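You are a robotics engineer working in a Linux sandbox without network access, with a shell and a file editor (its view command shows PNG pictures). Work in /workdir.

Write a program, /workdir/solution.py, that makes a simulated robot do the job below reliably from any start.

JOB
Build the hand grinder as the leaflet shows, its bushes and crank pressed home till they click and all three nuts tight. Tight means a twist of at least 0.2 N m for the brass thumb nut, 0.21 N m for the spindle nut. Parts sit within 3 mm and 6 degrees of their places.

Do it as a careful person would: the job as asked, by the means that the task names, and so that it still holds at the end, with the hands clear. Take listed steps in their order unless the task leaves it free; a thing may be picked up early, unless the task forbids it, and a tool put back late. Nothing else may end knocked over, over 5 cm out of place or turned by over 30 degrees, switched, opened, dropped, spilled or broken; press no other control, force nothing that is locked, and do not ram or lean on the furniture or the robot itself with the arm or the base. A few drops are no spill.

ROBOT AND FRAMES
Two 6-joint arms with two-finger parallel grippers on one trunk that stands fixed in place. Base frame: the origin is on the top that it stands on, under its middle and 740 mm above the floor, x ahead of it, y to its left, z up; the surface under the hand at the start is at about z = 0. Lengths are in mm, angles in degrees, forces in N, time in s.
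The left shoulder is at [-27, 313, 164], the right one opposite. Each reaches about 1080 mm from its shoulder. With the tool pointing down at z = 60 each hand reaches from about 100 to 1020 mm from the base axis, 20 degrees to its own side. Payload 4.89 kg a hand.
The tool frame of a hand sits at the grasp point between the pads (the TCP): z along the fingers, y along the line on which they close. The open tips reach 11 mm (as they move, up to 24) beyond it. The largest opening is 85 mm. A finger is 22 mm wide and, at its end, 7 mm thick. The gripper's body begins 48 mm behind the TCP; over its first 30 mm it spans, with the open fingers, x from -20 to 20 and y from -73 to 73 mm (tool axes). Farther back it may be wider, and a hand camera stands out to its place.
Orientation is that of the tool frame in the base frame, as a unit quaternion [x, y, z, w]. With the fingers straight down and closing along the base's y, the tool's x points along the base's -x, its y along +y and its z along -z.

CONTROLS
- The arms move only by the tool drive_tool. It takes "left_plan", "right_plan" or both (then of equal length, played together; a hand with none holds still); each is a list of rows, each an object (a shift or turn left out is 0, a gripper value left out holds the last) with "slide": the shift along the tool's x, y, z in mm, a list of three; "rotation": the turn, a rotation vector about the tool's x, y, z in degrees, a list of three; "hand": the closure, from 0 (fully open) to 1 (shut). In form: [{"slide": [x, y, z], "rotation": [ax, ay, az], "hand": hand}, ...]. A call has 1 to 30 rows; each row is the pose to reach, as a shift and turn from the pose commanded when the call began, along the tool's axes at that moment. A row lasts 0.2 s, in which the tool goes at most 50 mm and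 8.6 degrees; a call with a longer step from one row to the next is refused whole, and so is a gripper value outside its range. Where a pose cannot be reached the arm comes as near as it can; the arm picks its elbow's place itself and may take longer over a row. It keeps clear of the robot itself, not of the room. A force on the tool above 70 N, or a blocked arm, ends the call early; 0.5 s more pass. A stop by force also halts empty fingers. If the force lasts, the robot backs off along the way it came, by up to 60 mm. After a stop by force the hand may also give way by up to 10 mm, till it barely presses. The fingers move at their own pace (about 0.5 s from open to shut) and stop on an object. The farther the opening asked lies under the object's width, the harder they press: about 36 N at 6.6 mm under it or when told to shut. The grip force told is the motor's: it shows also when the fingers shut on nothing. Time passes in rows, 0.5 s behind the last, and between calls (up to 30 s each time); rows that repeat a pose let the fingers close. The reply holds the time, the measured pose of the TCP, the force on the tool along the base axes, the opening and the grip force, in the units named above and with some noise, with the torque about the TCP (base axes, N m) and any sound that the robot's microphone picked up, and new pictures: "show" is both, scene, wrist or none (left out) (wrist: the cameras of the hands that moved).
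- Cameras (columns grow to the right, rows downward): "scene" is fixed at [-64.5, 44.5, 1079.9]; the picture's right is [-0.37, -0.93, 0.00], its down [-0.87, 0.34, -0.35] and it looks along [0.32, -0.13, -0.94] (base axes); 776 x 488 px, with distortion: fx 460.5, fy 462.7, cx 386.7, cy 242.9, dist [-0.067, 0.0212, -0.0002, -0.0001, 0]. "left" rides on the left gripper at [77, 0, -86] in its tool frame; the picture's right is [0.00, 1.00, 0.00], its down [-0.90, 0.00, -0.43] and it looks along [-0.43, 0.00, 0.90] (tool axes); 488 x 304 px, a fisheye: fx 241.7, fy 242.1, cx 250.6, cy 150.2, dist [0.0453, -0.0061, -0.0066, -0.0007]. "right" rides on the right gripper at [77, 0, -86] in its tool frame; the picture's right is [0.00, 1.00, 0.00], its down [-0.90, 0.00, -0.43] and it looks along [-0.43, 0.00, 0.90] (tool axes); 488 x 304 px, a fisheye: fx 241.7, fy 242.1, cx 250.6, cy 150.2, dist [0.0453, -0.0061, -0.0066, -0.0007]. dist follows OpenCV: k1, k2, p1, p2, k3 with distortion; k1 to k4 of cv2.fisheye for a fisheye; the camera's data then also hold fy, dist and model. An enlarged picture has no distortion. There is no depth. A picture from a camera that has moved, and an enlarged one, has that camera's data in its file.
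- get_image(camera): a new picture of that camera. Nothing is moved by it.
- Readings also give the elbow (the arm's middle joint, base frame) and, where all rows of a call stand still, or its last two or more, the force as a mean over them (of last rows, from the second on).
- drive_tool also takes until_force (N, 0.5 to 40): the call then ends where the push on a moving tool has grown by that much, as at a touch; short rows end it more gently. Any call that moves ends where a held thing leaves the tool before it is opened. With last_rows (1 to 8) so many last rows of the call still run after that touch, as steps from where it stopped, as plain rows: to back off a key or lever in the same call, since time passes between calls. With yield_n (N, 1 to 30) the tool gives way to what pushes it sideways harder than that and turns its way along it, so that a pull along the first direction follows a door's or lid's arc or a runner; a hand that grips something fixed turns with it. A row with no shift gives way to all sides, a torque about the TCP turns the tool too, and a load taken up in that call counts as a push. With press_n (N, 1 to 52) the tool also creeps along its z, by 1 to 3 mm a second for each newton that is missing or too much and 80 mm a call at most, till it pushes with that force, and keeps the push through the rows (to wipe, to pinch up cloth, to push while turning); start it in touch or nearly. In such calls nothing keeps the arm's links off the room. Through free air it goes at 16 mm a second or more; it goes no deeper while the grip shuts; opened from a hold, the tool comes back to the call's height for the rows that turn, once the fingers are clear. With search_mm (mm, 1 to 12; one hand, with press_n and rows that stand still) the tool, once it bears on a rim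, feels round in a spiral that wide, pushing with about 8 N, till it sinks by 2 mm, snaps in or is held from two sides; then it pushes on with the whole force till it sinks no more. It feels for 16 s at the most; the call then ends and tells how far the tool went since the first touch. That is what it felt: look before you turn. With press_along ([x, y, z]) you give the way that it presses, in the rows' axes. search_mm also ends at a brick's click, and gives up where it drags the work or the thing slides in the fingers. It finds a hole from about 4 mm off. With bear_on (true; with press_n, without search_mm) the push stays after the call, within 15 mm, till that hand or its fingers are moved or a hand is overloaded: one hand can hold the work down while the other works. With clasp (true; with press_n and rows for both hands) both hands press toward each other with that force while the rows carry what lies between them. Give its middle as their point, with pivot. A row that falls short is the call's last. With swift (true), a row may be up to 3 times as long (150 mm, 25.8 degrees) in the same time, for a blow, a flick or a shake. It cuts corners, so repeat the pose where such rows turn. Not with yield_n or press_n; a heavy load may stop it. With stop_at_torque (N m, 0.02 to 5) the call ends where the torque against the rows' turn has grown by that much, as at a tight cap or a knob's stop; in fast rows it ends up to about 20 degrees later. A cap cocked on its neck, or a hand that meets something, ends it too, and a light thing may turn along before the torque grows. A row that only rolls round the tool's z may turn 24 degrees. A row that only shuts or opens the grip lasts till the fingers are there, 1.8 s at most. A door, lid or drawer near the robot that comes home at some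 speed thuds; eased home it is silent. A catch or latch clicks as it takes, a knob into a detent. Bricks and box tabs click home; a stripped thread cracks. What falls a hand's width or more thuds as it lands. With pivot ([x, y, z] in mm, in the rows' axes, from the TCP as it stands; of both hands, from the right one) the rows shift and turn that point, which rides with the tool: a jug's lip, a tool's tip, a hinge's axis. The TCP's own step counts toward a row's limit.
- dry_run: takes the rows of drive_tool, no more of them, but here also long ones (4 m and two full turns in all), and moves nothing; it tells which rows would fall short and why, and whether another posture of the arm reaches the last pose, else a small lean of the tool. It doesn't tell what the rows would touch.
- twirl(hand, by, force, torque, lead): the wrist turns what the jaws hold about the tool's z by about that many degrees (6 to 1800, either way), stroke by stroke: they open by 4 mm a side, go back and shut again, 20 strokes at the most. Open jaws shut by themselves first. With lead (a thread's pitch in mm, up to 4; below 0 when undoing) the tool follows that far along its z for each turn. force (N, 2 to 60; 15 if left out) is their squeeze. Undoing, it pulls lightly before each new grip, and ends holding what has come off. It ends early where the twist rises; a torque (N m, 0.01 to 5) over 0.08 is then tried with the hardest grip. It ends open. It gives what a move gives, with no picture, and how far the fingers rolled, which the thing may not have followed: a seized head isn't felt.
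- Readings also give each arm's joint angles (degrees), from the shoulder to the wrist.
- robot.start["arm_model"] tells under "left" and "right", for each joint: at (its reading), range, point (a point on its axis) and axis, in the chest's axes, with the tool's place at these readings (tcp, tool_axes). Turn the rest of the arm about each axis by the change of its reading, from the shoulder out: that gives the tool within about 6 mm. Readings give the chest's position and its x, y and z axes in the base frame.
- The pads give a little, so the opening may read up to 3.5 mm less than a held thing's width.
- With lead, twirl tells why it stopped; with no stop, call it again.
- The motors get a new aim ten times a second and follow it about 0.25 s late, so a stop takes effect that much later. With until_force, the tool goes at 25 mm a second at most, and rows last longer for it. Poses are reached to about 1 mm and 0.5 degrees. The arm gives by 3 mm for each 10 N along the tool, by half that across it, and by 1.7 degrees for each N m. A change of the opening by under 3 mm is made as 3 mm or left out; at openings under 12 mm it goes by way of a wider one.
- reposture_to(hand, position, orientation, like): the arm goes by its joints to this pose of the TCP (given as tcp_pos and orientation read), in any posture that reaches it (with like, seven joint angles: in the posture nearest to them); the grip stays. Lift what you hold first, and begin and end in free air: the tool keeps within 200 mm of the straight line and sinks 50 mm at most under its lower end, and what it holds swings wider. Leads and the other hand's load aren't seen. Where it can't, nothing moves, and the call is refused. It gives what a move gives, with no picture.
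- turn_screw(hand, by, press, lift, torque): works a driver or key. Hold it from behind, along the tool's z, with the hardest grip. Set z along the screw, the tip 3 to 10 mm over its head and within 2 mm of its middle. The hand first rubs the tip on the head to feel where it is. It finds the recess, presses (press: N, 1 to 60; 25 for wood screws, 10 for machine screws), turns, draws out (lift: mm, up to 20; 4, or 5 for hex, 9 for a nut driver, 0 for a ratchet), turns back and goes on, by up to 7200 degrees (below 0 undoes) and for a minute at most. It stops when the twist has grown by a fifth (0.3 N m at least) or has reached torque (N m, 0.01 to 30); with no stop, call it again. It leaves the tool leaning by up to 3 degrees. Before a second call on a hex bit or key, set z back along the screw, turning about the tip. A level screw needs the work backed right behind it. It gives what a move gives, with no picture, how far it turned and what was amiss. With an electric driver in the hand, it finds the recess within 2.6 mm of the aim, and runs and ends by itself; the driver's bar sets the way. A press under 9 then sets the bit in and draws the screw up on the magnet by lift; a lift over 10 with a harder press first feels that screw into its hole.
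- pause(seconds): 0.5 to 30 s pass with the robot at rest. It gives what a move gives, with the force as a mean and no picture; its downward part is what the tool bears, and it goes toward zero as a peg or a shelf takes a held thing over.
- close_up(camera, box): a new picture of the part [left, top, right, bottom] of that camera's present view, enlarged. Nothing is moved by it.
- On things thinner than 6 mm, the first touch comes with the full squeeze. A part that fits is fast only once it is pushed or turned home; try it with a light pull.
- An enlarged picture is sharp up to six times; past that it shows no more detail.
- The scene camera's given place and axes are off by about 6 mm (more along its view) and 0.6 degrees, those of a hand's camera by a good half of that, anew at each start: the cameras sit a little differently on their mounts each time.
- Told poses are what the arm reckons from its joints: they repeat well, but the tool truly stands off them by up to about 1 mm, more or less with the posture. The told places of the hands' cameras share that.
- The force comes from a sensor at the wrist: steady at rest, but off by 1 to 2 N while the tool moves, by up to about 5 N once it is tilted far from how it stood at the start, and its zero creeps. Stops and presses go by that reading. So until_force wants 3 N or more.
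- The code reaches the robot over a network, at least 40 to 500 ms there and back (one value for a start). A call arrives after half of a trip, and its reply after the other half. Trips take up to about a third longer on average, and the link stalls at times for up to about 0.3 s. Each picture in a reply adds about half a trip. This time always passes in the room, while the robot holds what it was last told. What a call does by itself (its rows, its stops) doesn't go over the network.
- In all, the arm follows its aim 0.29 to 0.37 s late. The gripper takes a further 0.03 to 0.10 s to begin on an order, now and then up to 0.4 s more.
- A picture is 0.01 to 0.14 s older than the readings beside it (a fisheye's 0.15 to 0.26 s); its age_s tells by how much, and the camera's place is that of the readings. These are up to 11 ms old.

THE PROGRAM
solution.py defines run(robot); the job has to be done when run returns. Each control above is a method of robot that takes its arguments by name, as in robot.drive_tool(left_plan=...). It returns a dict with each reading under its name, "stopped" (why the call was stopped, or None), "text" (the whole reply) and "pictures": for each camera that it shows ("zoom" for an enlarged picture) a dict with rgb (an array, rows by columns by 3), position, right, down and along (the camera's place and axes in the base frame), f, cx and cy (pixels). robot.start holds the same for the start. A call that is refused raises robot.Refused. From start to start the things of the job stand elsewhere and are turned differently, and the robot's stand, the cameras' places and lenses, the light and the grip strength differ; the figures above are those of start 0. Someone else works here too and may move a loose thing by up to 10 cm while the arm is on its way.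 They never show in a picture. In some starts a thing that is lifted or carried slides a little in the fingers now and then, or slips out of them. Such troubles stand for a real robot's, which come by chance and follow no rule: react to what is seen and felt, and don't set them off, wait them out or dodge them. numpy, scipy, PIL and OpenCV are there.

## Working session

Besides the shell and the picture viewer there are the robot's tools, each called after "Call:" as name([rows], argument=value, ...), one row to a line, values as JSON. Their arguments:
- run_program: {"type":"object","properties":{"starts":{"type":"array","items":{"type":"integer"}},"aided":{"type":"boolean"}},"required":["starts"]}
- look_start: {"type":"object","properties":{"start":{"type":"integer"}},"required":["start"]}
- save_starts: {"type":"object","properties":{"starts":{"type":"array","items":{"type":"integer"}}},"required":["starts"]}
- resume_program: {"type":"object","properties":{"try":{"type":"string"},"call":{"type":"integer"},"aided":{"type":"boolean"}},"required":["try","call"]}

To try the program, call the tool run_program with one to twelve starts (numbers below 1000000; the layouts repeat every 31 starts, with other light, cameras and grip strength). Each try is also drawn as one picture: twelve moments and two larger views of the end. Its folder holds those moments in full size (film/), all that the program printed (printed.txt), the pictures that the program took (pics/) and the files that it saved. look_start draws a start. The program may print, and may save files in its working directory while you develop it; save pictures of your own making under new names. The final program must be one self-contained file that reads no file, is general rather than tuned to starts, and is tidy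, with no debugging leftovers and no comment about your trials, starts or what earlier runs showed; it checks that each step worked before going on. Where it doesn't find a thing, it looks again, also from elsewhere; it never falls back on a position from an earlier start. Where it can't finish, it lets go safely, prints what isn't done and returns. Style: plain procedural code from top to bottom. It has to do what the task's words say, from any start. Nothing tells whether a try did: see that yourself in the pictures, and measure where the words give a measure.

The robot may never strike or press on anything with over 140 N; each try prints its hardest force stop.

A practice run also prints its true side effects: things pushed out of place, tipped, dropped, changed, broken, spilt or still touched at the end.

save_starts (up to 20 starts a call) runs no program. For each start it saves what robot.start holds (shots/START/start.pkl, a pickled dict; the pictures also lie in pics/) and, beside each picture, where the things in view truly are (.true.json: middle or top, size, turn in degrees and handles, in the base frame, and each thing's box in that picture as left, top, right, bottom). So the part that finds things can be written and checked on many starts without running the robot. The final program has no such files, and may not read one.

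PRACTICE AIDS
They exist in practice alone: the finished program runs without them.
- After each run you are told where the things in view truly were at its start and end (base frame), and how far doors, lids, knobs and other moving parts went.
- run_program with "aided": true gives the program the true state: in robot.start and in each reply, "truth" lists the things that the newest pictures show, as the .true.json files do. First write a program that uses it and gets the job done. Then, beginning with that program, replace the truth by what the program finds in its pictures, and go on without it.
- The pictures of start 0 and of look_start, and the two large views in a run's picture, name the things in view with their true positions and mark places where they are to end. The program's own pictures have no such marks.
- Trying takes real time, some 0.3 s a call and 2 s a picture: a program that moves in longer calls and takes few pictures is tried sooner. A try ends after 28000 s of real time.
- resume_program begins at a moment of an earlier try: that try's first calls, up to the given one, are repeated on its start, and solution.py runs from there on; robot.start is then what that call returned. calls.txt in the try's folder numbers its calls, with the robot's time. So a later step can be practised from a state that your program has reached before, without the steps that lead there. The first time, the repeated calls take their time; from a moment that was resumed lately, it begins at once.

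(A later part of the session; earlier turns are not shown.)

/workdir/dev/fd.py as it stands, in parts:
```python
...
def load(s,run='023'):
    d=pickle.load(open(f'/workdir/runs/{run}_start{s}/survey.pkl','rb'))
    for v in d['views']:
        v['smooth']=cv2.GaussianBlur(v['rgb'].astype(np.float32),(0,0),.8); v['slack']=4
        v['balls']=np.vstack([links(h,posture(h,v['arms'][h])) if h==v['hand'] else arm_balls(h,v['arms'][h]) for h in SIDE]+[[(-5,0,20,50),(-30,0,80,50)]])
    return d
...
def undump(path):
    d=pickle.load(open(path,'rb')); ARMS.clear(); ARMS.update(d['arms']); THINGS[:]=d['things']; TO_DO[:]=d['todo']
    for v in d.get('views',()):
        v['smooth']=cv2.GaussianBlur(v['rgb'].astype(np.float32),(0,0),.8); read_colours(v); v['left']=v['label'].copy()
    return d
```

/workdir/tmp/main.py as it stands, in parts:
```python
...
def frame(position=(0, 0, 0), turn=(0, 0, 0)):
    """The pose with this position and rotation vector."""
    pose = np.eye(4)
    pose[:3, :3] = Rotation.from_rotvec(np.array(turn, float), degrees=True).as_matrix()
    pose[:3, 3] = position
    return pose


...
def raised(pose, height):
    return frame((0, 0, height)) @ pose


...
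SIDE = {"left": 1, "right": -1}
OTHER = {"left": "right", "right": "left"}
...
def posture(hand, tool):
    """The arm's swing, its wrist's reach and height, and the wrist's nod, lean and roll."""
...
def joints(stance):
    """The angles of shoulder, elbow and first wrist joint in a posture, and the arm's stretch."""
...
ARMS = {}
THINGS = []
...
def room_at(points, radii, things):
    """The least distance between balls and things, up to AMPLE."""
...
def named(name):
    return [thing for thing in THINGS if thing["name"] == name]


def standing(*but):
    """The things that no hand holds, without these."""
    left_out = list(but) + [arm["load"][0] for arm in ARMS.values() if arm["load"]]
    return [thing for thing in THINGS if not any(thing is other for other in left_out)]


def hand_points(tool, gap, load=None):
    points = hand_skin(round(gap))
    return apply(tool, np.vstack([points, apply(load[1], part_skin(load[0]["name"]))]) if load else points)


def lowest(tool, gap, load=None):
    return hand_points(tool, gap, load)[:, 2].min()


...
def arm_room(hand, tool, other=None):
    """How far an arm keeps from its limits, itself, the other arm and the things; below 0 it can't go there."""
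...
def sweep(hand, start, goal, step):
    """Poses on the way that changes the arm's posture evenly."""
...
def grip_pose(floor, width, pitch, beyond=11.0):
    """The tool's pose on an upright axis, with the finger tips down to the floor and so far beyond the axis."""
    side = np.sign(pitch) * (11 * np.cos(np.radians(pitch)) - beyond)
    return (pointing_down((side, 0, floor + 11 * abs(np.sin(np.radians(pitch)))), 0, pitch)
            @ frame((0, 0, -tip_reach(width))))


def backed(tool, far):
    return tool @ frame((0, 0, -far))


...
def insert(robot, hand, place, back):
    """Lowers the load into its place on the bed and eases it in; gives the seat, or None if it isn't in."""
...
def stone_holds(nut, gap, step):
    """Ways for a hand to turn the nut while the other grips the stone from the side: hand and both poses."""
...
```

```bash
cd /workdir; cat > tmp/t4.py <<'E'
import sys; sys.path.insert(0,'dev')
from fd import *
import lib
d=undump('runs/038_start2/end.pkl')
print([(t['name'],np.round(t['pose'][:3,3]).tolist()) for t in THINGS])
bed=named('bed')[0]
nut=bed['pose']@frame((46,0,117))@grip_pose(8,30.6,0)
for h in SIDE: print(h,ARMS[h]['aim'][:3,3],posture(h,ARMS[h]['aim']))
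o=stone_holds(nut,38.6,10)
for hand,tool,side in o[:2]:
    ARMS[hand]['aim']=backed(tool,130)
    h=OTHER[hand]; goal=backed(side,70); start=ARMS[h]['aim']
    print(posture(h,goal),joints(posture(h,goal)),arm_room(h,goal))
    for t in sweep(h,start,goal,44)[::2]:
        print(np.round(t[:3,3]),round(lowest(t,68)),[round(min(arm_room(h,raised(t,z)),room_at(hand_points(raised(t,z),68),0,standing()))) for z in (0,20,50,100,200,300)])
    break
E
python tmp/t4.py
```

```text
[('unknown', [0.0, 0.0, 0.0]), ('wall', [756.0, 0.0, 0.0]), ('pinion', [274.0, -560.0, 19.0]), ('bed', [320.0, -564.0, 0.0]), ('leaflet', [576.0, -633.0, 132.0]), ('leaflet', [672.0, -631.0, 132.0]), ('rack', [376.0, -244.0, 0.0]), ('rack', [432.0, -880.0, 0.0]), ('crank', [437.0, -918.0, 22.0]), ('double gear', [664.0, -56.0, 3.0]), ('tool rest', [327.0, -1045.0, -0.0]), ('spindle nut', [323.0, -610.0, 115.0]), ('clutter', [252.0, 196.0, 0.0]), ('clutter', [260.0, 452.0, 0.0]), ('clutter', [288.0, -1400.0, 0.0]), ('clutter', [573.0, 504.0, 0.0]), ('clutter', [596.0, 260.0, 0.0]), ('clutter', [680.0, -32.0, 0.0]), ('clutter', [722.0, 382.0, 0.0]), ('tool rest', [655.0, -1027.0, 0.0]), ('clutter', [124.0, -1372.0, 0.0]), ('clutter', [464.0, -1396.0, 0.0]), ('clutter', [648.0, -1028.0, 0.0]), ('tool rest', [717.0, -2.0, 7.0]), ('spindle nut', [698.0, -88.0, -0.0]), ('spindle nut', [61.0, -332.0, 15.0]), ('clutter', [350.0, 302.0, 0.0]), ('clutter', [378.0, -1306.0, 0.0]), ('clutter', [404.0, 248.0, 0.0]), ('clutter', [442.0, -1306.0, 0.0])]
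left [265.077 810.4   367.94 ] [ 80.004 419.985 609.94   -0.02    0.047  -0.032]
right [ 264.857 -810.3    367.94 ] [-80.041 419.823 609.94   -0.006   0.065   0.028]
[-54.997 805.342 226.309 -58.06   47.348 -24.63 ] (np.float64(69.80449589944172), np.float64(45.778420859436984), np.float64(173.64335060456781), np.float64(752.7777643074244)) 27.0
[306. 812. 356.] 337 [11, 11, 11, 11, 11, 11]
[390. 802. 333.] 312 [11, 11, 11, 11, 11, 11]
[471. 778. 313.] 289 [11, 11, 11, 11, 11, 11]
[546. 739. 295.] 270 [-5, 11, 11, 11, 11, 11]
[616. 689. 279.] 253 [-22, -2, 11, 11, 11, 11]
[677. 628. 265.] 237 [-38, -18, 6, 6, 6, 6]
[728. 559. 252.] 224 [-51, -40, -40, -40, -40, -40]
[769. 482. 241.] 212 [-76, -76, -76, -76, -76, -76]
[800. 402. 230.] 201 [-100, -100, -100, -100, -100, -100]
[820. 317. 221.] 192 [-100, -100, -100, -100, -100, -100]
[829. 231. 212.] 183 [-100, -100, -100, -100, -100, -100]
[828. 145. 204.] 175 [-100, -100, -100, -100, -100, -100]
[816.  59. 196.] 168 [-100, -100, -100, -100, -100, -100]
[795. -26. 189.] 162 [-100, -100, -100, -100, -100, -100]
[ 764. -107.  182.] 154 [-100, -100, -100, -100, -100, -100]
[ 725. -184.  176.] 141 [-77, -68, -68, -68, -68, -68]
[ 678. -257.  170.] 129 [-41, -33, -25, -25, -25, -25]
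[ 623. -325.  163.] 118 [-18, -6, 8, 25, 25, 25]
[ 562. -387.  157.] 107 [3, 11, 14, 14, 27, 27]
[ 495. -443.  151.] 96 [9, 16, 26, 25, 27, 27]
[ 423. -491.  146.] 86 [27, 27, 27, 27, 27, 27]
[ 346. -533.  140.] 76 [16, 27, 27, 5, -19, -4]
```

```bash
cd /workdir; grep -n -B3 -A3 "wrist.* leant" runs/038_start13/log.txt | cut -c1-260 | head -30; grep -l leant runs/03[0-9]*/log.txt; grep -h "leant" runs/03[0-9]*/log.txt | grep -o "the [a-z]* [a-z ]* leant on [a-z ]*" | sort | uniq -c; sed -n 1,6p runs/038_start13/log.txt | cut -c1-200;  grep "survey ->" runs/038_start13/log.txt | cut -c1-900
```

```text
55-[89 156s]  set_down -> True   
56-[89 156s]  inspect(bush(324.4,-157.6,-0.2 t0.1 y60)s0.93) 
57-[91 158s]    drive_tool left {} p=[339.7, -185.6, 104.8] F=[0.0, 0.4, -0.4] T=[-0.08, 0.01, 0.0] gap=34.3 ['hardest press of base, trunk or arm so far: 95 N'] 
58:[94 163s]    drive_tool left {} p=[428.8, -97.2, 56.2] F=[-3.2, 1.6, 0.4] T=[-0.14, -0.28, 0.38] gap=34.3 ['the left wrist leant on something, up to 11 N', 'hardest press of base, trunk or arm so far: 95 N'] 
59-[95 163s]    measure(2views bush(324.3,-157.6,0.0 t0.0 y0)s0.93 2 [6]) -> 0.71 (324.2,-157.2,-0.1 t0.0 y0)  
60-[95 163s]    measure(2views bush(322.5,-159.4,22.0 t180.0 y180)s0.93 2 [6]) -> 0.26 (321.8,-159.1,22.1 t180.0 y-180)  
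61-[95 163s]    measure(2views bush(324.4,-157.6,0.0 t0.1 y60)s0.93 2 [6]) -> 0.71 (324.2,-157.2,-0.1 t0.1 y60)  
--
64-[95 163s]  plan_move(bush(324.2,-157.2,-0.1 t0.1 y60)s0.95 [24] 26 [[left (294.5,-59.7,39.1 t180.0 y62)]]) -> None  cpu7 
65-[95 163s]   plan_move(bush(324.2,-157.2,-0.1 t0.1 y60)s0.95 [48] 30 [[left (294.5,-59.7,39.1 t180.0 y62)]]) -> plan[left c60 w22.6 b32 pitch0 tool(324.2,-157.2,38.9 t179.9 y121)]   
66-[95 163s]  plan_relay(bush(324.2,-157.2,-0.1 t0.1 y60)s0.95 [[left (294.5,-59.7,39.1 t180.0 y62)]]) -> plan[left c60 w22.6 b32 pitch0 tool(324.2,-157.2,38.9 t179.9 y121)]   
67:[96 173s]   drive_tool left {} p=[428.8, -97.2, 56.1] F=[-3.2, 1.7, 0.2] T=[-0.17, -0.25, 0.39] gap=34.3 ['the left wrist leant on something, up to 5 N', 'hardest press of base, trunk or arm so far: 95 N'] 
68-[98 178s]   drive_tool left {} p=[324.2, -157.5, 71.0] F=[0.1, 0.5, 0.1] T=[-0.08, 0.01, 0.01] gap=34.3 ['hardest press of base, trunk or arm so far: 95 N'] 
69-[99 178s]   measure(1views bush(324.2,-157.2,-0.1 t0.1 y60)s0.95 3 [6]) -> 0.83 (324.0,-157.3,-0.1 t0.1 y60)  
70-[100 179s]   drive_tool left {} p=[324.3, -157.4, 59.1] F=[0.0, 0.0, 0.4] T=[-0.02, 0.0, 0.0] gap=34.3 ['hardest press of base, trunk or arm so far: 95 N'] 
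--
202-[206 370s]  set_down -> True   
203-[206 370s]  inspect(bush(324.2,-158.2,-0.3 t0.2 y90)s0.95) 
204-[208 372s]    drive_tool left {} p=[339.5, -186.4, 104.5] F=[-0.2, -0.4, -0.8] T=[0.01, -0.01, 0.01] gap=34.3 ['hardest press of base, trunk or arm so far: 95 N'] 
205:[211 377s]    drive_tool left {} p=[428.9, -98.2, 55.8] F=[-3.3, 0.9, 1.0] T=[-0.04, -0.35, 0.33] gap=34.3 ['the left wrist leant on something, up to 5 N', 'hardest press of base, trunk or arm so far: 95 N'] 
206-[212 377s]    measure(2views bush(324.3,-158.1,0.0 t0.0 y0)s0.95 2 [6]) -> 0.55 (324.4,-157.5,-0.2 t0.0 y0)  
207-[212 377s]    measure(2views bush(334.7,-153.8,7.4 t77.4 y-133)s0.95 2 [6]) -> 0.27 (333.9,-154.4,8.3 t81.1 y-126)  
208-[212 377s]    measure(2views bush(324.2,-158.2,0.0 t0.2 y90)s0.95 2 [6]) -> 0.55 (324.3,-157.5,-0.2 t0.2 y90)  
--
231-[229 413s]  set_down -> True   
232-[229 413s]  inspect(bush(324.6,-157.6,-0.4 t0.1 y-120)s0.95) 
233-[231 415s]    drive_tool left {} p=[342.0, -186.6, 104.6] F=[0.3, 0.3, -0.2] T=[-0.08, 0.05, 0.0] gap=34.3 ['hardest press of base, trunk or arm so far: 95 N'] 
234:[234 420s]    drive_tool left {} p=[431.1, -97.1, 56.0] F=[-3.2, 1.2, 0.8] T=[-0.1, -0.32, 0.34] gap=34.3 ['the left wrist leant on something, up to 5 N', 'hardest press of base, trunk or arm so far: 95 N'] 
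235-[235 420s]    measure(2views bush(324.6,-157.7,0.0 t0.0 y0)s0.95 2 [6]) -> 0.62 (324.7,-157.5,-0.1 t0.0 y0)  
236-[235 420s]    measure(2views bush(324.6,-159.5,22.0 t180.0 y180)s0.95 2 [6]) -> 0.30 (325.7,-161.2,22.0 t180.0 y180)  
runs/038_start13/log.txt
runs/038_start5/log.txt
    106 the left upper arm leant on something
      5 the left wrist leant on something
      3 the right upper arm leant on something
[0 0s] survey() 
[5 4s]  watch(76pts 460 2views 12) -> 3views   
[5 4s]  watch(76pts 460 3views 12) -> 3views   
[26 37s]  watch(290pts 460 3views 8) -> 9views    !1 travels failed, first l(424.8,487.2,371.7 t174.5 y60)
[26 37s]  find_bed(9views) -> bed(199.8,-189.0,0.0 t0.0 y-100)s0.90   
[28 41s]   drive_tool right {} p=[515.4, -596.9, 370.8] F=[0.5, -0.9, -0.1] T=[0.07, 0.07, 0.02] gap=85.0 ['the right upper arm leant on something, up to 96 N', 'hardest press of base, trunk or arm so
[65 93s] survey -> None unknown(0.0,0.0,0.0 t0.0 y0) wall(744.0,0.0,0.0 t0.0 y0) bed(204.4,-187.3,0.0 t0.0 y-99)s0.90 leaflet(80.8,-267.3,132.0 t70.0 y-10) leaflet(175.2,-284.7,132.0 t70.0 y-10) rack(360.0,256.0,0.0 t0.0 y86) rack(428.0,-348.0,0.0 t0.0 y95) clutter(176.0,-1100.0,0.0 t0.0 y90) clutter(256.0,684.0,0.0 t0.0 y90) clutter(276.0,-896.0,0.0 t0.0 y90) clutter(396.0,-1004.0,0.0 t0.0 y90) clutter(428.0,756.0,0.0 t0.0 y90) clutter(556.0,-1064.0,0.0 t0.0 y90) clutter(568.0,-244.0,0.0 t0.0 y90) clutter(548.0,-168.0,0.0 t0.0 y90) clutter(544.0,784.0,0.0 t0.0 y90) clutter(674.5,-967.7,0.0 t0.0 y32) clutter(622.3,725.9,0.0 t0.0 y32) clutter(628.0,-1028.0,0.0 t0.0 y90) clutter(648.0,-516.0,0.0 t0.0 y90) clutter(662.0,54.0,0.0 t0.0 y45) clutter(676.9,448.6,0.0 t0.0 y79) clutter(712.0,744.0,0.0 t0.0 y90) clutter(724.0,-1064.0,0.0 t0.0 y90) cpu27 
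```

```bash
cd /workdir; cat tmp/t3.py | head -20; python - <<'E'
import sys,json,glob; sys.path.insert(0,'dev')
import numpy as np
for s in range(20):
    T={}
    for f in glob.glob(f'shots/{s}/**/*.true.json',recursive=True):
        d=json.load(open(f))
        for t in (d if isinstance(d,list) else d.get('things',d.get('truth'))): T[(t['name'],tuple(t['centre']))]=t
    bed=[t for t in T.values() if t['name']=='grinder bed']
    leaf=[t for t in T.values() if 'leaf' in t['name']]
    near=[(t['name'],t['centre'],t['foot_top_z'][1],round(min(np.hypot(t['centre'][0]-60,t['centre'][1]-y) for y in(420,-420)))) for t in T.values() if min(np.hypot(t['centre'][0]-60,t['centre'][1]-y) for y in(420,-420))<250 and t['foot_top_z'][1]>65]
    print(s,[b['centre'][:2] for b in bed],[(l['centre'],l['yaw']) for l in leaf],near)
E
```

```text
import sys; sys.path.insert(0,'dev')
from fd import *
import json,glob
from collections import Counter
d=undump('runs/034_start12/c629.pkl')
bed=named('bed')[0]; bed['shape']=bed['shape'][:-6]
keep=[t for t in THINGS if t['name'] in('wall','leaflet','rack')]; by0=bed['pose'][1,3]
print([(k['name'],np.round(k['pose'][:3,3]-bed['pose'][:3,3])) for k in keep])
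def truth(s):
    T=[t for t in pickle.load(open(f'runs/023_start{s}/survey.pkl','rb'))['truth']] if glob.glob(f'runs/023_start{s}/survey.pkl') else []
    for f in glob.glob(f'shots/{s}/pics/*.true.json'):
        j=json.load(open(f)); T+=j if isinstance(j,list) else j.get('things',[])
    return T
def why(hand,tool,other):
    stance = posture(hand, tool)
    lift, bend, tip, stretch = joints(stance)
    c={'swing':3*(160 - abs(stance[0])), 'lift':3*min(90 + lift, 105 - lift), 'bend':3*(157.5 - bend), 'tip':3*min(tip + 60, 265 - tip),'lean':3*(65 - abs(stance[4])), 'roll':3*(168 - abs(stance[5])),'reach':stance[1] - 110,'stretch':2*(808-stretch)}
    if min(c.values())>0:
        balls, points = links(hand, stance), apply(tool, hand_skin(60)[::12])
        mine = np.vstack([balls, np.c_[points, np.zeros(len(points))]])
0 [[183.0, -56.0]] [] []
1 [[168.0, -128.0]] [] [('pinion spindle', [234.0, -248.0, 56.0], 111.0, 245)]
2 [[312.0, -564.0]] [] [('double gear', [188.0, -303.0, 34.0], 68.0, 173), ('pinion spindle', [214.0, -588.0, 56.0], 111.0, 228)]
3 [[287.0, -31.0]] [] [('double gear', [90.0, 204.0, 34.0], 68.0, 218)]
4 [[205.0, -48.0]] [] [('drive gear', [163.0, 214.0, 46.0], 92.0, 230)]
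5 [[174.0, 181.0]] [] [('drive gear', [133.0, 537.0, 46.0], 92.0, 138)]
6 [[317.0, 73.0]] [] []
7 [[246.0, 105.0]] [] [('drive gear', [198.0, 534.0, 46.0], 92.0, 179), ('pinion spindle', [222.0, 300.0, 56.0], 111.0, 202)]
8 [[257.0, -15.0]] [] []
9 [[282.0, -39.0]] [] [('drive gear', [151.0, 198.0, 46.0], 92.0, 240), ('double gear', [289.0, 392.0, 34.0], 68.0, 231), ('tool rest', [259.0, -301.0, 42.0], 84.0, 232)]
10 [[251.0, -68.0]] [] [('double gear', [123.0, 241.0, 34.0], 68.0, 190)]
11 [[187.0, 93.0]] [] [('drive gear', [218.0, 419.0, 46.0], 92.0, 158), ('tool rest', [289.0, -390.0, 42.0], 84.0, 231)]
12 [[290.0, 29.0]] [] []
13 [[193.0, -187.0]] [] []
14 [[311.0, 24.0]] [([633.0, 44.0, 133.0], -89.0)] [('double gear', [249.0, 395.0, 34.0], 68.0, 191)]
15 [[292.0, 139.0]] [] []
16 [[299.0, 35.0]] [] []
17 [[304.0, -36.0]] [] [('pinion spindle', [206.0, 335.0, 56.0], 111.0, 169), ('tool rest', [172.0, -315.0, 42.0], 84.0, 154)]
18 [[271.0, -25.0]] [] [('drive gear', [250.0, 379.0, 46.0], 92.0, 194), ('tool rest', [284.0, -467.0, 42.0], 84.0, 229)]
19 [[190.0, 18.0]] [] []
```

```bash
cd /workdir; for s in 0 7 19 5; do echo == $s; awk '/mount\(spindle nut/{f=1} /mount\(tool rest/{f=0} f' runs/038_start$s/log.txt | grep -i "twirl \|stop_at_torque\|wrench\|hold_stone\|height_over\|truth" | sed -e "s/{'hand.*lead': 1.25}//" -e "s/'hardest[^']*'//" | cut -c1-330; done
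```

```text
== 0
[638 1467s]   height_over(right spindle nut(225.2,-77.5,121.9 t0.2 y67)s0.91 (46.0,0.0,115.3 t0.0 y105)) -> 7.02   
[643 1472s]   height_over(right spindle nut(224.8,-77.6,122.2 t0.1 y67)s0.91 (46.0,0.0,115.3 t0.0 y105)) -> 7.05   
[646 1540s]    truth [('grinder bed', [183.0, -57.0, 49.0], -38.0), ('pinion spindle', [225.0, -78.0, 76.0], 115.0), ('small grindstone', [225.0, -78.0, 99.0], 59.0)] 
[646 1540s]    twirl right  p=[224.8, -78.0, 151.4] F=[-1.2, -0.5, -1.1] T=[0.11, -0.19, 0.0] gap=45.2 ['fingers rolled: 1040.0', 'strokes: 7'] 
[648 1603s]    truth [('grinder bed', [183.0, -57.0, 49.0], -38.0), ('pinion spindle', [225.0, -78.0, 76.0], 58.0), ('small grindstone', [225.0, -78.0, 99.0], 1.0)] 
[648 1603s]    twirl right  p=[226.6, -77.9, 149.0] F=[-0.8, -1.4, -1.2] T=[0.24, -0.13, 0.01] gap=45.2 ['fingers rolled: 900.0', 'strokes: 6'] 
[650 1664s]    truth [('grinder bed', [183.0, -57.0, 49.0], -38.0), ('pinion spindle', [225.0, -78.0, 76.0], 51.0), ('small grindstone', [225.0, -78.0, 99.0], -6.0)] 
[650 1664s]    twirl right  p=[226.2, -78.0, 147.2] F=[-0.5, -0.1, -1.0] T=[0.06, -0.08, 0.0] gap=45.2 ['fingers rolled: 722.0', 'strokes: 6'] 
[652 1683s]    truth [('grinder bed', [183.0, -57.0, 49.0], -38.0), ('pinion spindle', [225.0, -78.0, 76.0], -151.0), ('small grindstone', [225.0, -78.0, 99.0], 153.0)] 
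[652 1683s]    twirl right  p=[225.7, -77.4, 147.1] F=[-0.1, -0.4, -1.1] T=[0.08, -0.03, -0.01] gap=45.2 ['fingers rolled: 204.0', 'strokes: 3'] 
[656 1686s]    height_over(right spindle nut(224.7,-77.7,122.3 t0.1 y67)s0.91 (46.0,0.0,115.3 t0.0 y105)) -> -0.68   
[671 1732s]   hold_stone(left (224.9,-77.9,146.9 t180.0 y-143) (230.4,-91.4,112.5 t104.0 y-68)) -> True (229.7,-91.9,112.4 t104.1 y-68)[-2.6 -1.  -3.8]  
[675 1742s]    drive_tool left {'stop_at_torque': 0.4} p=[224.8, -78.3, 147.0] F=[1.4, -2.9, -0.2] T=[0.09, -0.28, 0.09] gap=30.8 [] 
[679 1753s]    drive_tool left {'stop_at_torque': 0.4} p=[224.3, -77.9, 147.0] F=[0.6, -2.5, -0.4] T=[0.12, -0.29, 0.15] gap=30.8 [] 
[683 1764s]    drive_tool left {'stop_at_torque': 0.4} p=[224.4, -78.0, 146.8] F=[1.8, -3.7, 0.3] T=[0.1, -0.24, 0.27] gap=30.0 [] 
[687 1773s]    drive_tool left {'stop_at_torque': 0.4} p=[225.1, -77.6, 146.7] F=[-1.5, -0.4, 0.9] T=[0.16, -0.24, -0.19] gap=30.0 ['stopped in row 9 (left hand): the torque grew by the amount asked; the commanded pose is now the measured one'] 
[691 1782s]    drive_tool left {'stop_at_torque': 0.4} p=[225.9, -77.7, 146.4] F=[-0.7, -1.6, 0.1] T=[0.23, -0.23, 0.33] gap=30.5 [] 
[693 1784s]   wrench(left (224.9,-77.9,146.9 t180.0 y-143) 38.60 146.94) -> True [('grinder bed', [183.0, -57.0, 49.0], -38.0), ('pinion spindle', [224.0, -78.0, 76.0], -159.0), ('small grindstone', [224.0, -78.0, 99.0], 145.0)]  
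[701 1798s]    height_over(left spindle nut(225.2,-78.1,114.6 t0.1 y67)s0.91 (46.0,0.0,115.3 t0.0 y105)) -> -0.93   
== 7
[604 1232s]   height_over(right spindle nut(256.2,59.8,122.3 t0.2 y-14)s0.90 (46.0,0.0,115.3 t0.0 y75)) -> 6.83   
[609 1236s]   height_over(right spindle nut(255.1,59.5,122.0 t0.1 y-14)s0.90 (46.0,0.0,115.3 t0.0 y75)) -> 6.64   
[612 1302s]    truth [('grinder bed', [246.0, 105.0, 49.0], -89.0), ('pinion spindle', [255.0, 59.0, 76.0], -154.0), ('small grindstone', [255.0, 59.0, 99.0], -45.0)] 
[612 1302s]    twirl right  p=[255.6, 59.6, 150.7] F=[-0.2, -0.1, -0.5] T=[0.0, -0.02, -0.01] gap=45.6 ['fingers rolled: 1040.0', 'strokes: 7'] 
[614 1364s]    truth [('grinder bed', [246.0, 105.0, 49.0], -89.0), ('pinion spindle', [255.0, 59.0, 76.0], 149.0), ('small grindstone', [255.0, 59.0, 99.0], -102.0)] 
[614 1364s]    twirl right  p=[255.9, 59.7, 148.3] F=[-0.2, -0.2, -0.8] T=[0.01, -0.01, 0.0] gap=45.6 ['fingers rolled: 900.0', 'strokes: 6'] 
[616 1403s]    truth [('grinder bed', [246.0, 105.0, 49.0], -89.0), ('pinion spindle', [255.0, 59.0, 76.0], -38.0), ('small grindstone', [255.0, 59.0, 99.0], 71.0)] 
[616 1403s]    twirl right  p=[256.6, 59.5, 147.9] F=[-0.3, 0.0, -0.5] T=[-0.01, -0.02, 0.0] gap=45.6 ['fingers rolled: 520.0', 'strokes: 4'] 
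[618 1441s]    truth [('grinder bed', [246.0, 105.0, 49.0], -89.0), ('pinion spindle', [255.0, 59.0, 76.0], -80.0), ('small grindstone', [255.0, 59.0, 99.0], 29.0)] 
[618 1441s]    twirl right  p=[255.7, 59.8, 148.0] F=[-0.1, 0.2, -0.8] T=[-0.05, -0.01, 0.0] gap=45.2 ['fingers rolled: 405.0', 'strokes: 4'] 
[622 1444s]    height_over(right spindle nut(255.1,59.4,121.9 t0.1 y-14)s0.90 (46.0,0.0,115.3 t0.0 y75)) -> -0.34   
[638 1492s]   hold_stone(left (255.2,59.2,146.7 t180.0 y-29) (243.7,49.3,114.2 t111.0 y-139)) -> True (243.6,49.2,114.0 t111.0 y-140)[ 1.4 -0.4 -0.9]  
[642 1500s]    drive_tool left {'stop_at_torque': 0.4} p=[255.3, 59.1, 146.7] F=[1.8, 3.1, 0.0] T=[0.06, -0.04, 0.09] gap=30.4 [] 
[646 1506s]    drive_tool left {'stop_at_torque': 0.4} p=[253.9, 58.2, 147.3] F=[5.5, 7.7, -0.4] T=[0.06, -0.11, 0.09] gap=30.8 [] 
[650 1513s]    drive_tool left {'stop_at_torque': 0.4} p=[254.4, 58.1, 147.2] F=[6.8, 10.5, -0.2] T=[-0.03, 0.0, 0.1] gap=30.4 [] 
[654 1519s]    drive_tool left {'stop_at_torque': 0.4} p=[254.4, 57.8, 147.8] F=[5.7, 13.7, 3.5] T=[0.19, -0.15, 0.18] gap=30.0 [] 
[658 1526s]    drive_tool left {'stop_at_torque': 0.4} p=[254.4, 57.6, 147.1] F=[6.8, 13.2, 0.9] T=[0.12, -0.05, 0.21] gap=30.8 [] 
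[662 1534s]    drive_tool left {'stop_at_torque': 0.4} p=[253.6, 58.5, 147.4] F=[10.2, 14.4, -0.4] T=[0.17, -0.2, 0.19] gap=30.8 [] 
[666 1542s]    drive_tool left {'stop_at_torque': 0.4} p=[254.2, 57.5, 148.0] F=[8.8, 14.7, 3.1] T=[0.27, -0.05, 0.26] gap=30.4 [] 
[670 1549s]    drive_tool left {'stop_at_torque': 0.4} p=[253.3, 58.2, 146.2] F=[9.0, 18.0, 1.2] T=[0.29, -0.21, 0.26] gap=30.0 [] 
[672 1552s]   wrench(left (255.2,59.2,146.7 t180.0 y-29) 38.60 146.74) -> False [('grinder bed', [246.0, 105.0, 49.0], -89.0), ('pinion spindle', [255.0, 59.0, 76.0], -80.0), ('small grindstone', [255.0, 59.0, 99.0], 29.0)]  
[689 1579s]   hold_stone(left (255.2,59.2,146.7 t180.0 y121) (242.2,51.5,114.2 t111.0 y-149)) -> True (242.3,51.4,114.2 t110.8 y-150)[ 1.9 -0.3 -1.2]  
[693 1591s]    drive_tool left {'stop_at_torque': 0.4} p=[255.5, 59.4, 146.8] F=[2.7, 3.2, 0.3] T=[-0.01, -0.12, 0.33] gap=30.0 [] 
[695 1592s]   wrench(left (255.2,59.2,146.7 t180.0 y121) 38.60 146.74) -> True [('grinder bed', [246.0, 105.0, 49.0], -89.0), ('pinion spindle', [256.0, 59.0, 76.0], -80.0), ('small grindstone', [256.0, 59.0, 99.0], 29.0)]  
[702 1602s]    height_over(left spindle nut(255.0,59.1,114.7 t0.1 y-14)s0.90 (46.0,0.0,115.3 t0.0 y75)) -> -0.90   
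== 19
[618 1428s]   height_over(left spindle nut(145.4,2.8,121.9 t0.1 y-53)s0.93 (46.0,0.0,115.3 t0.0 y120)) -> 7.27   
[623 1433s]   height_over(left spindle nut(145.6,3.0,122.4 t0.1 y-53)s0.93 (46.0,0.0,115.3 t0.0 y120)) -> 7.26   
[626 1501s]    truth [('grinder bed', [190.0, 18.0, 49.0], -173.0), ('pinion spindle', [145.0, 3.0, 76.0], -119.0), ('small grindstone', [145.0, 3.0, 99.0], -88.0)] 
[626 1501s]    twirl left  p=[145.4, 3.4, 150.6] F=[-0.1, -1.1, -1.1] T=[0.15, -0.02, 0.02] gap=45.2 ['fingers rolled: 1040.0', 'strokes: 7'] 
[628 1565s]    truth [('grinder bed', [190.0, 18.0, 49.0], -173.0), ('pinion spindle', [145.0, 3.0, 76.0], -162.0), ('small grindstone', [145.0, 3.0, 99.0], -131.0)] 
[628 1565s]    twirl left  p=[144.9, 3.9, 148.1] F=[0.4, -1.3, -0.7] T=[0.16, 0.04, 0.01] gap=45.2 ['fingers rolled: 900.0', 'strokes: 6'] 
[630 1604s]    truth [('grinder bed', [190.0, 18.0, 49.0], -173.0), ('pinion spindle', [145.0, 3.0, 76.0], 35.0), ('small grindstone', [145.0, 3.0, 99.0], 66.0)] 
[630 1604s]    twirl left  p=[144.7, 3.4, 147.4] F=[0.1, -1.0, -0.5] T=[0.12, -0.03, 0.0] gap=45.2 ['fingers rolled: 463.0', 'strokes: 4'] 
[632 1623s]    truth [('grinder bed', [190.0, 18.0, 49.0], -173.0), ('pinion spindle', [145.0, 3.0, 76.0], 140.0), ('small grindstone', [145.0, 3.0, 99.0], 171.0)] 
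[632 1623s]    twirl left  p=[145.1, 3.1, 148.5] F=[-0.3, -0.8, -0.4] T=[0.08, -0.06, 0.0] gap=45.2 ['fingers rolled: 261.0', 'strokes: 2'] 
[636 1627s]    height_over(left spindle nut(145.6,2.7,122.3 t0.1 y-53)s0.93 (46.0,0.0,115.3 t0.0 y120)) -> -0.38   
[652 1682s]   hold_stone(right (145.3,2.7,147.1 t180.0 y127) (158.7,9.6,114.6 t111.0 y27)) -> True (158.5,9.4,114.9 t110.9 y27)[ 1.9 -1.7  2.8]  
[656 1693s]    drive_tool right {'stop_at_torque': 0.4} p=[145.6, 3.3, 146.8] F=[-4.5, 0.8, 1.1] T=[-0.12, -0.13, 0.12] gap=30.8 [] 
[660 1704s]    drive_tool right {'stop_at_torque': 0.4} p=[145.3, 2.9, 146.8] F=[-4.6, -1.8, 2.0] T=[-0.2, -0.09, 0.21] gap=30.0 [] 
[664 1714s]    drive_tool right {'stop_at_torque': 0.4} p=[145.4, 2.8, 146.9] F=[-1.2, 0.2, 0.9] T=[-0.08, -0.09, -0.33] gap=30.0 ['stopped in row 12 (right hand): the torque grew by the amount asked; the commanded pose is now the measured one'] 
[666 1716s]   wrench(right (145.3,2.7,147.1 t180.0 y127) 38.60 147.12) -> True [('grinder bed', [190.0, 18.0, 49.0], -173.0), ('pinion spindle', [145.0, 3.0, 76.0], 139.0), ('small grindstone', [145.0, 3.0, 99.0], 171.0)]  
[674 1731s]    height_over(right spindle nut(145.3,2.6,115.0 t0.1 y-53)s0.93 (46.0,0.0,115.3 t0.0 y120)) -> -0.29   
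== 5
[844 1919s]   height_over(right spindle nut(212.9,192.9,122.4 t0.2 y137)s0.90 (46.0,0.0,115.3 t0.0 y150)) -> 7.33 true[212.0, 193.0, 130.0] tilt0 yaw-93.0 z[123.0, 138.0]  
[849 1928s]   height_over(right spindle nut(212.2,192.1,122.6 t0.1 y137)s0.90 (46.0,0.0,115.3 t0.0 y150)) -> 7.00 true[212.0, 193.0, 130.0] tilt0 yaw-93.0 z[123.0, 138.0]  
[852 1998s]    truth [('grinder bed', [165.0, 194.0, 49.0], -13.0), ('pinion spindle', [212.0, 193.0, 76.0], -114.0), ('small grindstone', [212.0, 193.0, 99.0], -141.0), ('spindle nut', [212.0, 193.0, 127.0], -122.0)] 
[852 1998s]    twirl right  p=[212.2, 191.3, 152.6] F=[1.4, -1.2, 0.7] T=[0.16, 0.2, 0.01] gap=45.6 [, 'fingers rolled: 1110.0', 'strokes: 7'] 
[854 2062s]    truth [('grinder bed', [165.0, 194.0, 49.0], -13.0), ('pinion spindle', [212.0, 193.0, 76.0], -161.0), ('small grindstone', [212.0, 192.0, 99.0], 172.0), ('spindle nut', [212.0, 193.0, 124.0], 58.0)] 
[854 2062s]    twirl right  p=[210.8, 191.7, 150.8] F=[0.8, -0.4, 0.7] T=[0.07, 0.12, 0.0] gap=45.6 [, 'fingers rolled: 900.0', 'strokes: 6'] 
[856 2126s]    truth [('grinder bed', [165.0, 194.0, 49.0], -13.0), ('pinion spindle', [212.0, 193.0, 76.0], -55.0), ('small grindstone', [212.0, 193.0, 99.0], -82.0), ('spindle nut', [212.0, 193.0, 123.0], -121.0)] 
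[856 2126s]    twirl right  p=[212.3, 192.7, 149.8] F=[1.9, -1.4, 0.9] T=[0.2, 0.27, 0.01] gap=45.6 [, 'fingers rolled: 900.0', 'strokes: 6'] 
[858 2190s]    truth [('grinder bed', [165.0, 194.0, 49.0], -13.0), ('pinion spindle', [212.0, 193.0, 76.0], 128.0), ('small grindstone', [212.0, 193.0, 99.0], 100.0), ('spindle nut', [212.0, 193.0, 123.0], 60.0)] 
[858 2190s]    twirl right  p=[210.6, 192.5, 150.3] F=[1.8, -0.8, 0.9] T=[0.12, 0.24, 0.02] gap=45.6 [, 'fingers rolled: 900.0', 'strokes: 6'] 
[862 2194s]    height_over(right spindle nut(211.8,192.5,122.2 t0.1 y137)s0.90 (46.0,0.0,115.3 t0.0 y150)) -> -0.41 true[212.0, 193.0, 123.0] tilt0 yaw60.0 z[115.0, 130.0]  
[878 2244s]   hold_stone(left (212.4,192.6,146.9 t180.0 y-73) (227.2,189.3,114.3 t111.0 y-13)) -> True (228.3,189.1,115.0 t111.2 y-13)[2.8 2.1 0.8]  
[882 2257s]    drive_tool left {'stop_at_torque': 0.4} p=[211.9, 192.8, 147.0] F=[-0.8, -2.0, 1.5] T=[0.31, -0.13, 0.09] gap=30.0 [] 
[886 2268s]    drive_tool left {'stop_at_torque': 0.4} p=[212.1, 193.3, 146.6] F=[-1.2, -2.0, 0.9] T=[0.25, -0.15, 0.26] gap=30.0 [] 
[890 2278s]    drive_tool left {'stop_at_torque': 0.4} p=[211.8, 193.0, 146.6] F=[-1.5, -2.2, 1.7] T=[0.15, -0.11, -0.16] gap=30.0 [, 'stopped in row 8 (left hand): the torque grew by the amount asked; the commanded pose is now the measured one'] 
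[894 2286s]    drive_tool left {'stop_at_torque': 0.4} p=[211.3, 193.1, 146.4] F=[-2.0, -1.5, 0.7] T=[0.2, -0.26, -0.12] gap=30.8 [, 'stopped in row 3 (left hand): the torque grew by the amount asked; the commanded pose is now the measured one'] 
[898 2296s]    drive_tool left {'stop_at_torque': 0.4} p=[211.8, 192.9, 146.5] F=[-1.1, -2.4, 0.8] T=[0.3, -0.1, -0.14] gap=30.8 [, 'stopped in row 10 (left hand): the torque grew by the amount asked; the commanded pose is now the measured one'] 
[902 2304s]    drive_tool left {'stop_at_torque': 0.4} p=[211.5, 193.1, 146.7] F=[-0.5, -1.6, 1.0] T=[0.19, -0.16, -0.04] gap=30.0 [, 'stopped in row 7 (left hand): the torque grew by the amount asked; the commanded pose is now the measured one'] 
[906 2312s]    drive_tool left {'stop_at_torque': 0.4} p=[211.2, 193.1, 146.8] F=[-0.4, -2.3, 1.2] T=[0.32, -0.09, -0.16] gap=30.8 [, 'stopped in row 3 (left hand): the torque grew by the amount asked; the commanded pose is now the measured one'] 
[910 2321s]    drive_tool left {'stop_at_torque': 0.4} p=[211.9, 193.0, 146.9] F=[-1.0, -2.4, 1.1] T=[0.31, -0.17, -0.19] gap=30.0 [, 'stopped in row 8 (left hand): the torque grew by the amount asked; the commanded pose is now the measured one'] 
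[912 2322s]   wrench(left (212.4,192.6,146.9 t180.0 y-73) 38.60 146.88) -> False [('grinder bed', [165.0, 194.0, 49.0], -13.0), ('pinion spindle', [212.0, 193.0, 76.0], 121.0), ('small grindstone', [212.0, 194.0, 99.0], 94.0), ('spindle nut', [212.0, 194.0, 122.0], -43.0)]  
[932 2366s]   hold_stone(left (212.4,192.6,146.9 t180.0 y77) (226.4,186.8,114.3 t111.0 y-23)) -> True (227.3,185.4,115.1 t110.9 y-23)[2.8 1.9 1.2]  
[936 2378s]    drive_tool left {'stop_at_torque': 0.4} p=[211.6, 191.7, 147.1] F=[-1.0, -2.1, 0.1] T=[0.18, -0.11, -0.31] gap=30.0 [, 'stopped in row 9 (left hand): the torque grew by the amount asked; the commanded pose is now the measured one'] 
[940 2387s]    drive_tool left {'stop_at_torque': 0.4} p=[212.0, 192.5, 147.3] F=[-1.5, -1.8, 1.4] T=[0.3, -0.23, -0.16] gap=30.0 [, 'stopped in row 9 (left hand): the torque grew by the amount asked; the commanded pose is now the measured one'] 
[944 2395s]    drive_tool left {'stop_at_torque': 0.4} p=[212.0, 192.5, 147.4] F=[-0.9, -1.6, 1.2] T=[0.22, -0.14, -0.4] gap=30.8 [, 'stopped in row 3 (left hand): the torque grew by the amount asked; the commanded pose is now the measured one'] 
[946 2397s]   wrench(left (212.4,192.6,146.9 t180.0 y77) 38.60 146.88) -> True [('grinder bed', [165.0, 194.0, 49.0], -13.0), ('pinion spindle', [212.0, 193.0, 76.0], 119.0), ('small grindstone', [212.0, 193.0, 99.0], 92.0), ('spindle nut', [212.0, 193.0, 122.0], -46.0)]  
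[954 2412s]    height_over(left spindle nut(212.6,192.6,114.8 t0.1 y137)s0.90 (46.0,0.0,115.3 t0.0 y150)) -> -1.13 true[212.0, 193.0, 122.0] tilt0 yaw-46.0 z[115.0, 130.0]  
```

```bash
cd /workdir; grep -H "DROP" runs/*/log.txt | cut -c1-200; ls runs | tr '\n' ' '; echo; grep -H -B3 "DROP" runs/03[0-9]*/log.txt | grep "drive_tool" | cut -c1-330
```

```text
runs/033_start1/log.txt:[155 273s]  DROP bush(161.4,134.8,22.0 t0.5 y-16)s0.93 low 22 from bed 254 
runs/033_start1/log.txt:[363 616s]  DROP pillar(446.5,-352.5,46.6 t0.0 y-0)s0.71 low 47 from bed 366 
runs/033_start1/log.txt:[451 764s]  DROP bridge(381.1,-161.6,43.3 t0.3 y-100)s0.89 low 43 from bed 221 
runs/034_start12/log.txt:[751 2443s]  DROP spindle nut(280.7,74.8,139.0 t0.9 y46)s0.10 low 139 from bed 46 
runs/034_start3/log.txt:[770 2395s]  DROP spindle nut(295.3,15.4,138.8 t0.9 y40)s0.20 low 139 from bed 46 
runs/034_start4/log.txt:[274 421s]  DROP pillar(301.1,-78.0,22.0 t0.2 y46)s0.74 low 22 from bed 110 
runs/034_start4/log.txt:[486 739s]  DROP bridge(459.7,-195.9,23.4 t0.1 y93)s0.81 low 23 from bed 304 
runs/034_start4/log.txt:[600 1060s]  DROP thumb nut(563.1,-450.9,146.9 t0.3 y-2)s0.92 low 147 from bed 552 
runs/038_start19/log.txt:[480 1166s]  DROP flange(274.4,-305.3,52.5 t1.4 y-4)s0.73 low 52 from bed 326 
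002_start1 004_start7 005_start3 006_start4 007_start3 008_start4 008_start6 009_start6 010_start0 010_start2 011_start3 012_start3 013_start3 014_start3 015_start3 016_start3 017_start3 018_start3 019_start3 020_start3 021_start3 022_start1 022_start4 023_start0 023_start1 023_start2 023_start3 023_start4 023_start5 023_start6 023_start7 023_start8 023_start9 024_start4 025_start4 026_start4 027_start8 028_start8 029_start39 029_start70 030_start2 030_start7 031_start12 031_start7 032_start12 033_start1 033_start12 034_start12 034_start3 034_start4 034_start8 035_start12 036_start12 037_start12 038_start0 038_start13 038_start19 038_start2 038_start5 038_start7 039_start12 
runs/033_start1/log.txt-[155 273s]    drive_tool left {} p=[161.0, 134.0, 61.4] F=[0.2, 0.6, 0.4] T=[-0.06, 0.05, -0.01] gap=0.0 ['stopped in row 7 (left hand): the held thing left the tool; the commanded pose is now the measured one'] 
runs/033_start1/log.txt-[363 616s]  drive_tool right {} p=[446.8, -352.5, 101.3] F=[0.3, 0.0, 1.9] T=[0.05, 0.04, -0.02] gap=0.0 ['stopped in row 4 (right hand): the held thing left the tool; the commanded pose is now the measured one'] 
runs/033_start1/log.txt-[451 764s]    drive_tool right {} p=[381.4, -161.9, 68.6] F=[-0.2, -0.4, 0.0] T=[0.07, 0.0, -0.01] gap=0.0 ['stopped in row 4 (right hand): the held thing left the tool; the commanded pose is now the measured one'] 
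runs/034_start12/log.txt-[751 2443s]  drive_tool left {} p=[280.6, 75.7, 166.3] F=[-0.1, 0.6, 0.0] T=[-0.11, -0.01, 0.0] gap=0.0 ['stopped in row 4 (left hand): the held thing left the tool; the commanded pose is now the measured one'] 
runs/034_start3/log.txt-[770 2395s]  drive_tool left {} p=[295.0, 15.2, 166.6] F=[1.5, -0.3, 0.2] T=[-0.01, 0.24, 0.01] gap=0.0 ['stopped in row 4 (left hand): the held thing left the tool; the commanded pose is now the measured one'] 
runs/034_start4/log.txt-[274 421s]    drive_tool right {} p=[301.2, -77.5, 76.3] F=[-0.4, 1.0, -0.2] T=[-0.12, -0.07, 0.0] gap=0.0 ['stopped in row 15 (right hand): the held thing left the tool; the commanded pose is now the measured one'] 
runs/034_start4/log.txt-[486 739s]  drive_tool right {} p=[460.2, -196.0, 48.3] F=[-0.2, 0.7, -1.0] T=[-0.12, -0.03, -0.03] gap=0.0 ['stopped in row 5 (right hand): the held thing left the tool; the commanded pose is now the measured one'] 
runs/034_start4/log.txt-[600 1060s]    drive_tool right {} p=[560.4, -461.1, 177.4] F=[-0.2, 1.3, 0.7] T=[-0.18, -0.06, -0.03] gap=0.0 ['stopped in row 7 (right hand): the held thing left the tool; the commanded pose is now the measured one'] 
runs/038_start19/log.txt-[480 1166s]    drive_tool right {} p=[273.1, -306.4, 78.5] F=[-0.1, 0.3, 1.3] T=[-0.02, -0.05, -0.02] gap=0.0 ['stopped in row 4 (right hand): the held thing left the tool; the commanded pose is now the measured one'] 
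```

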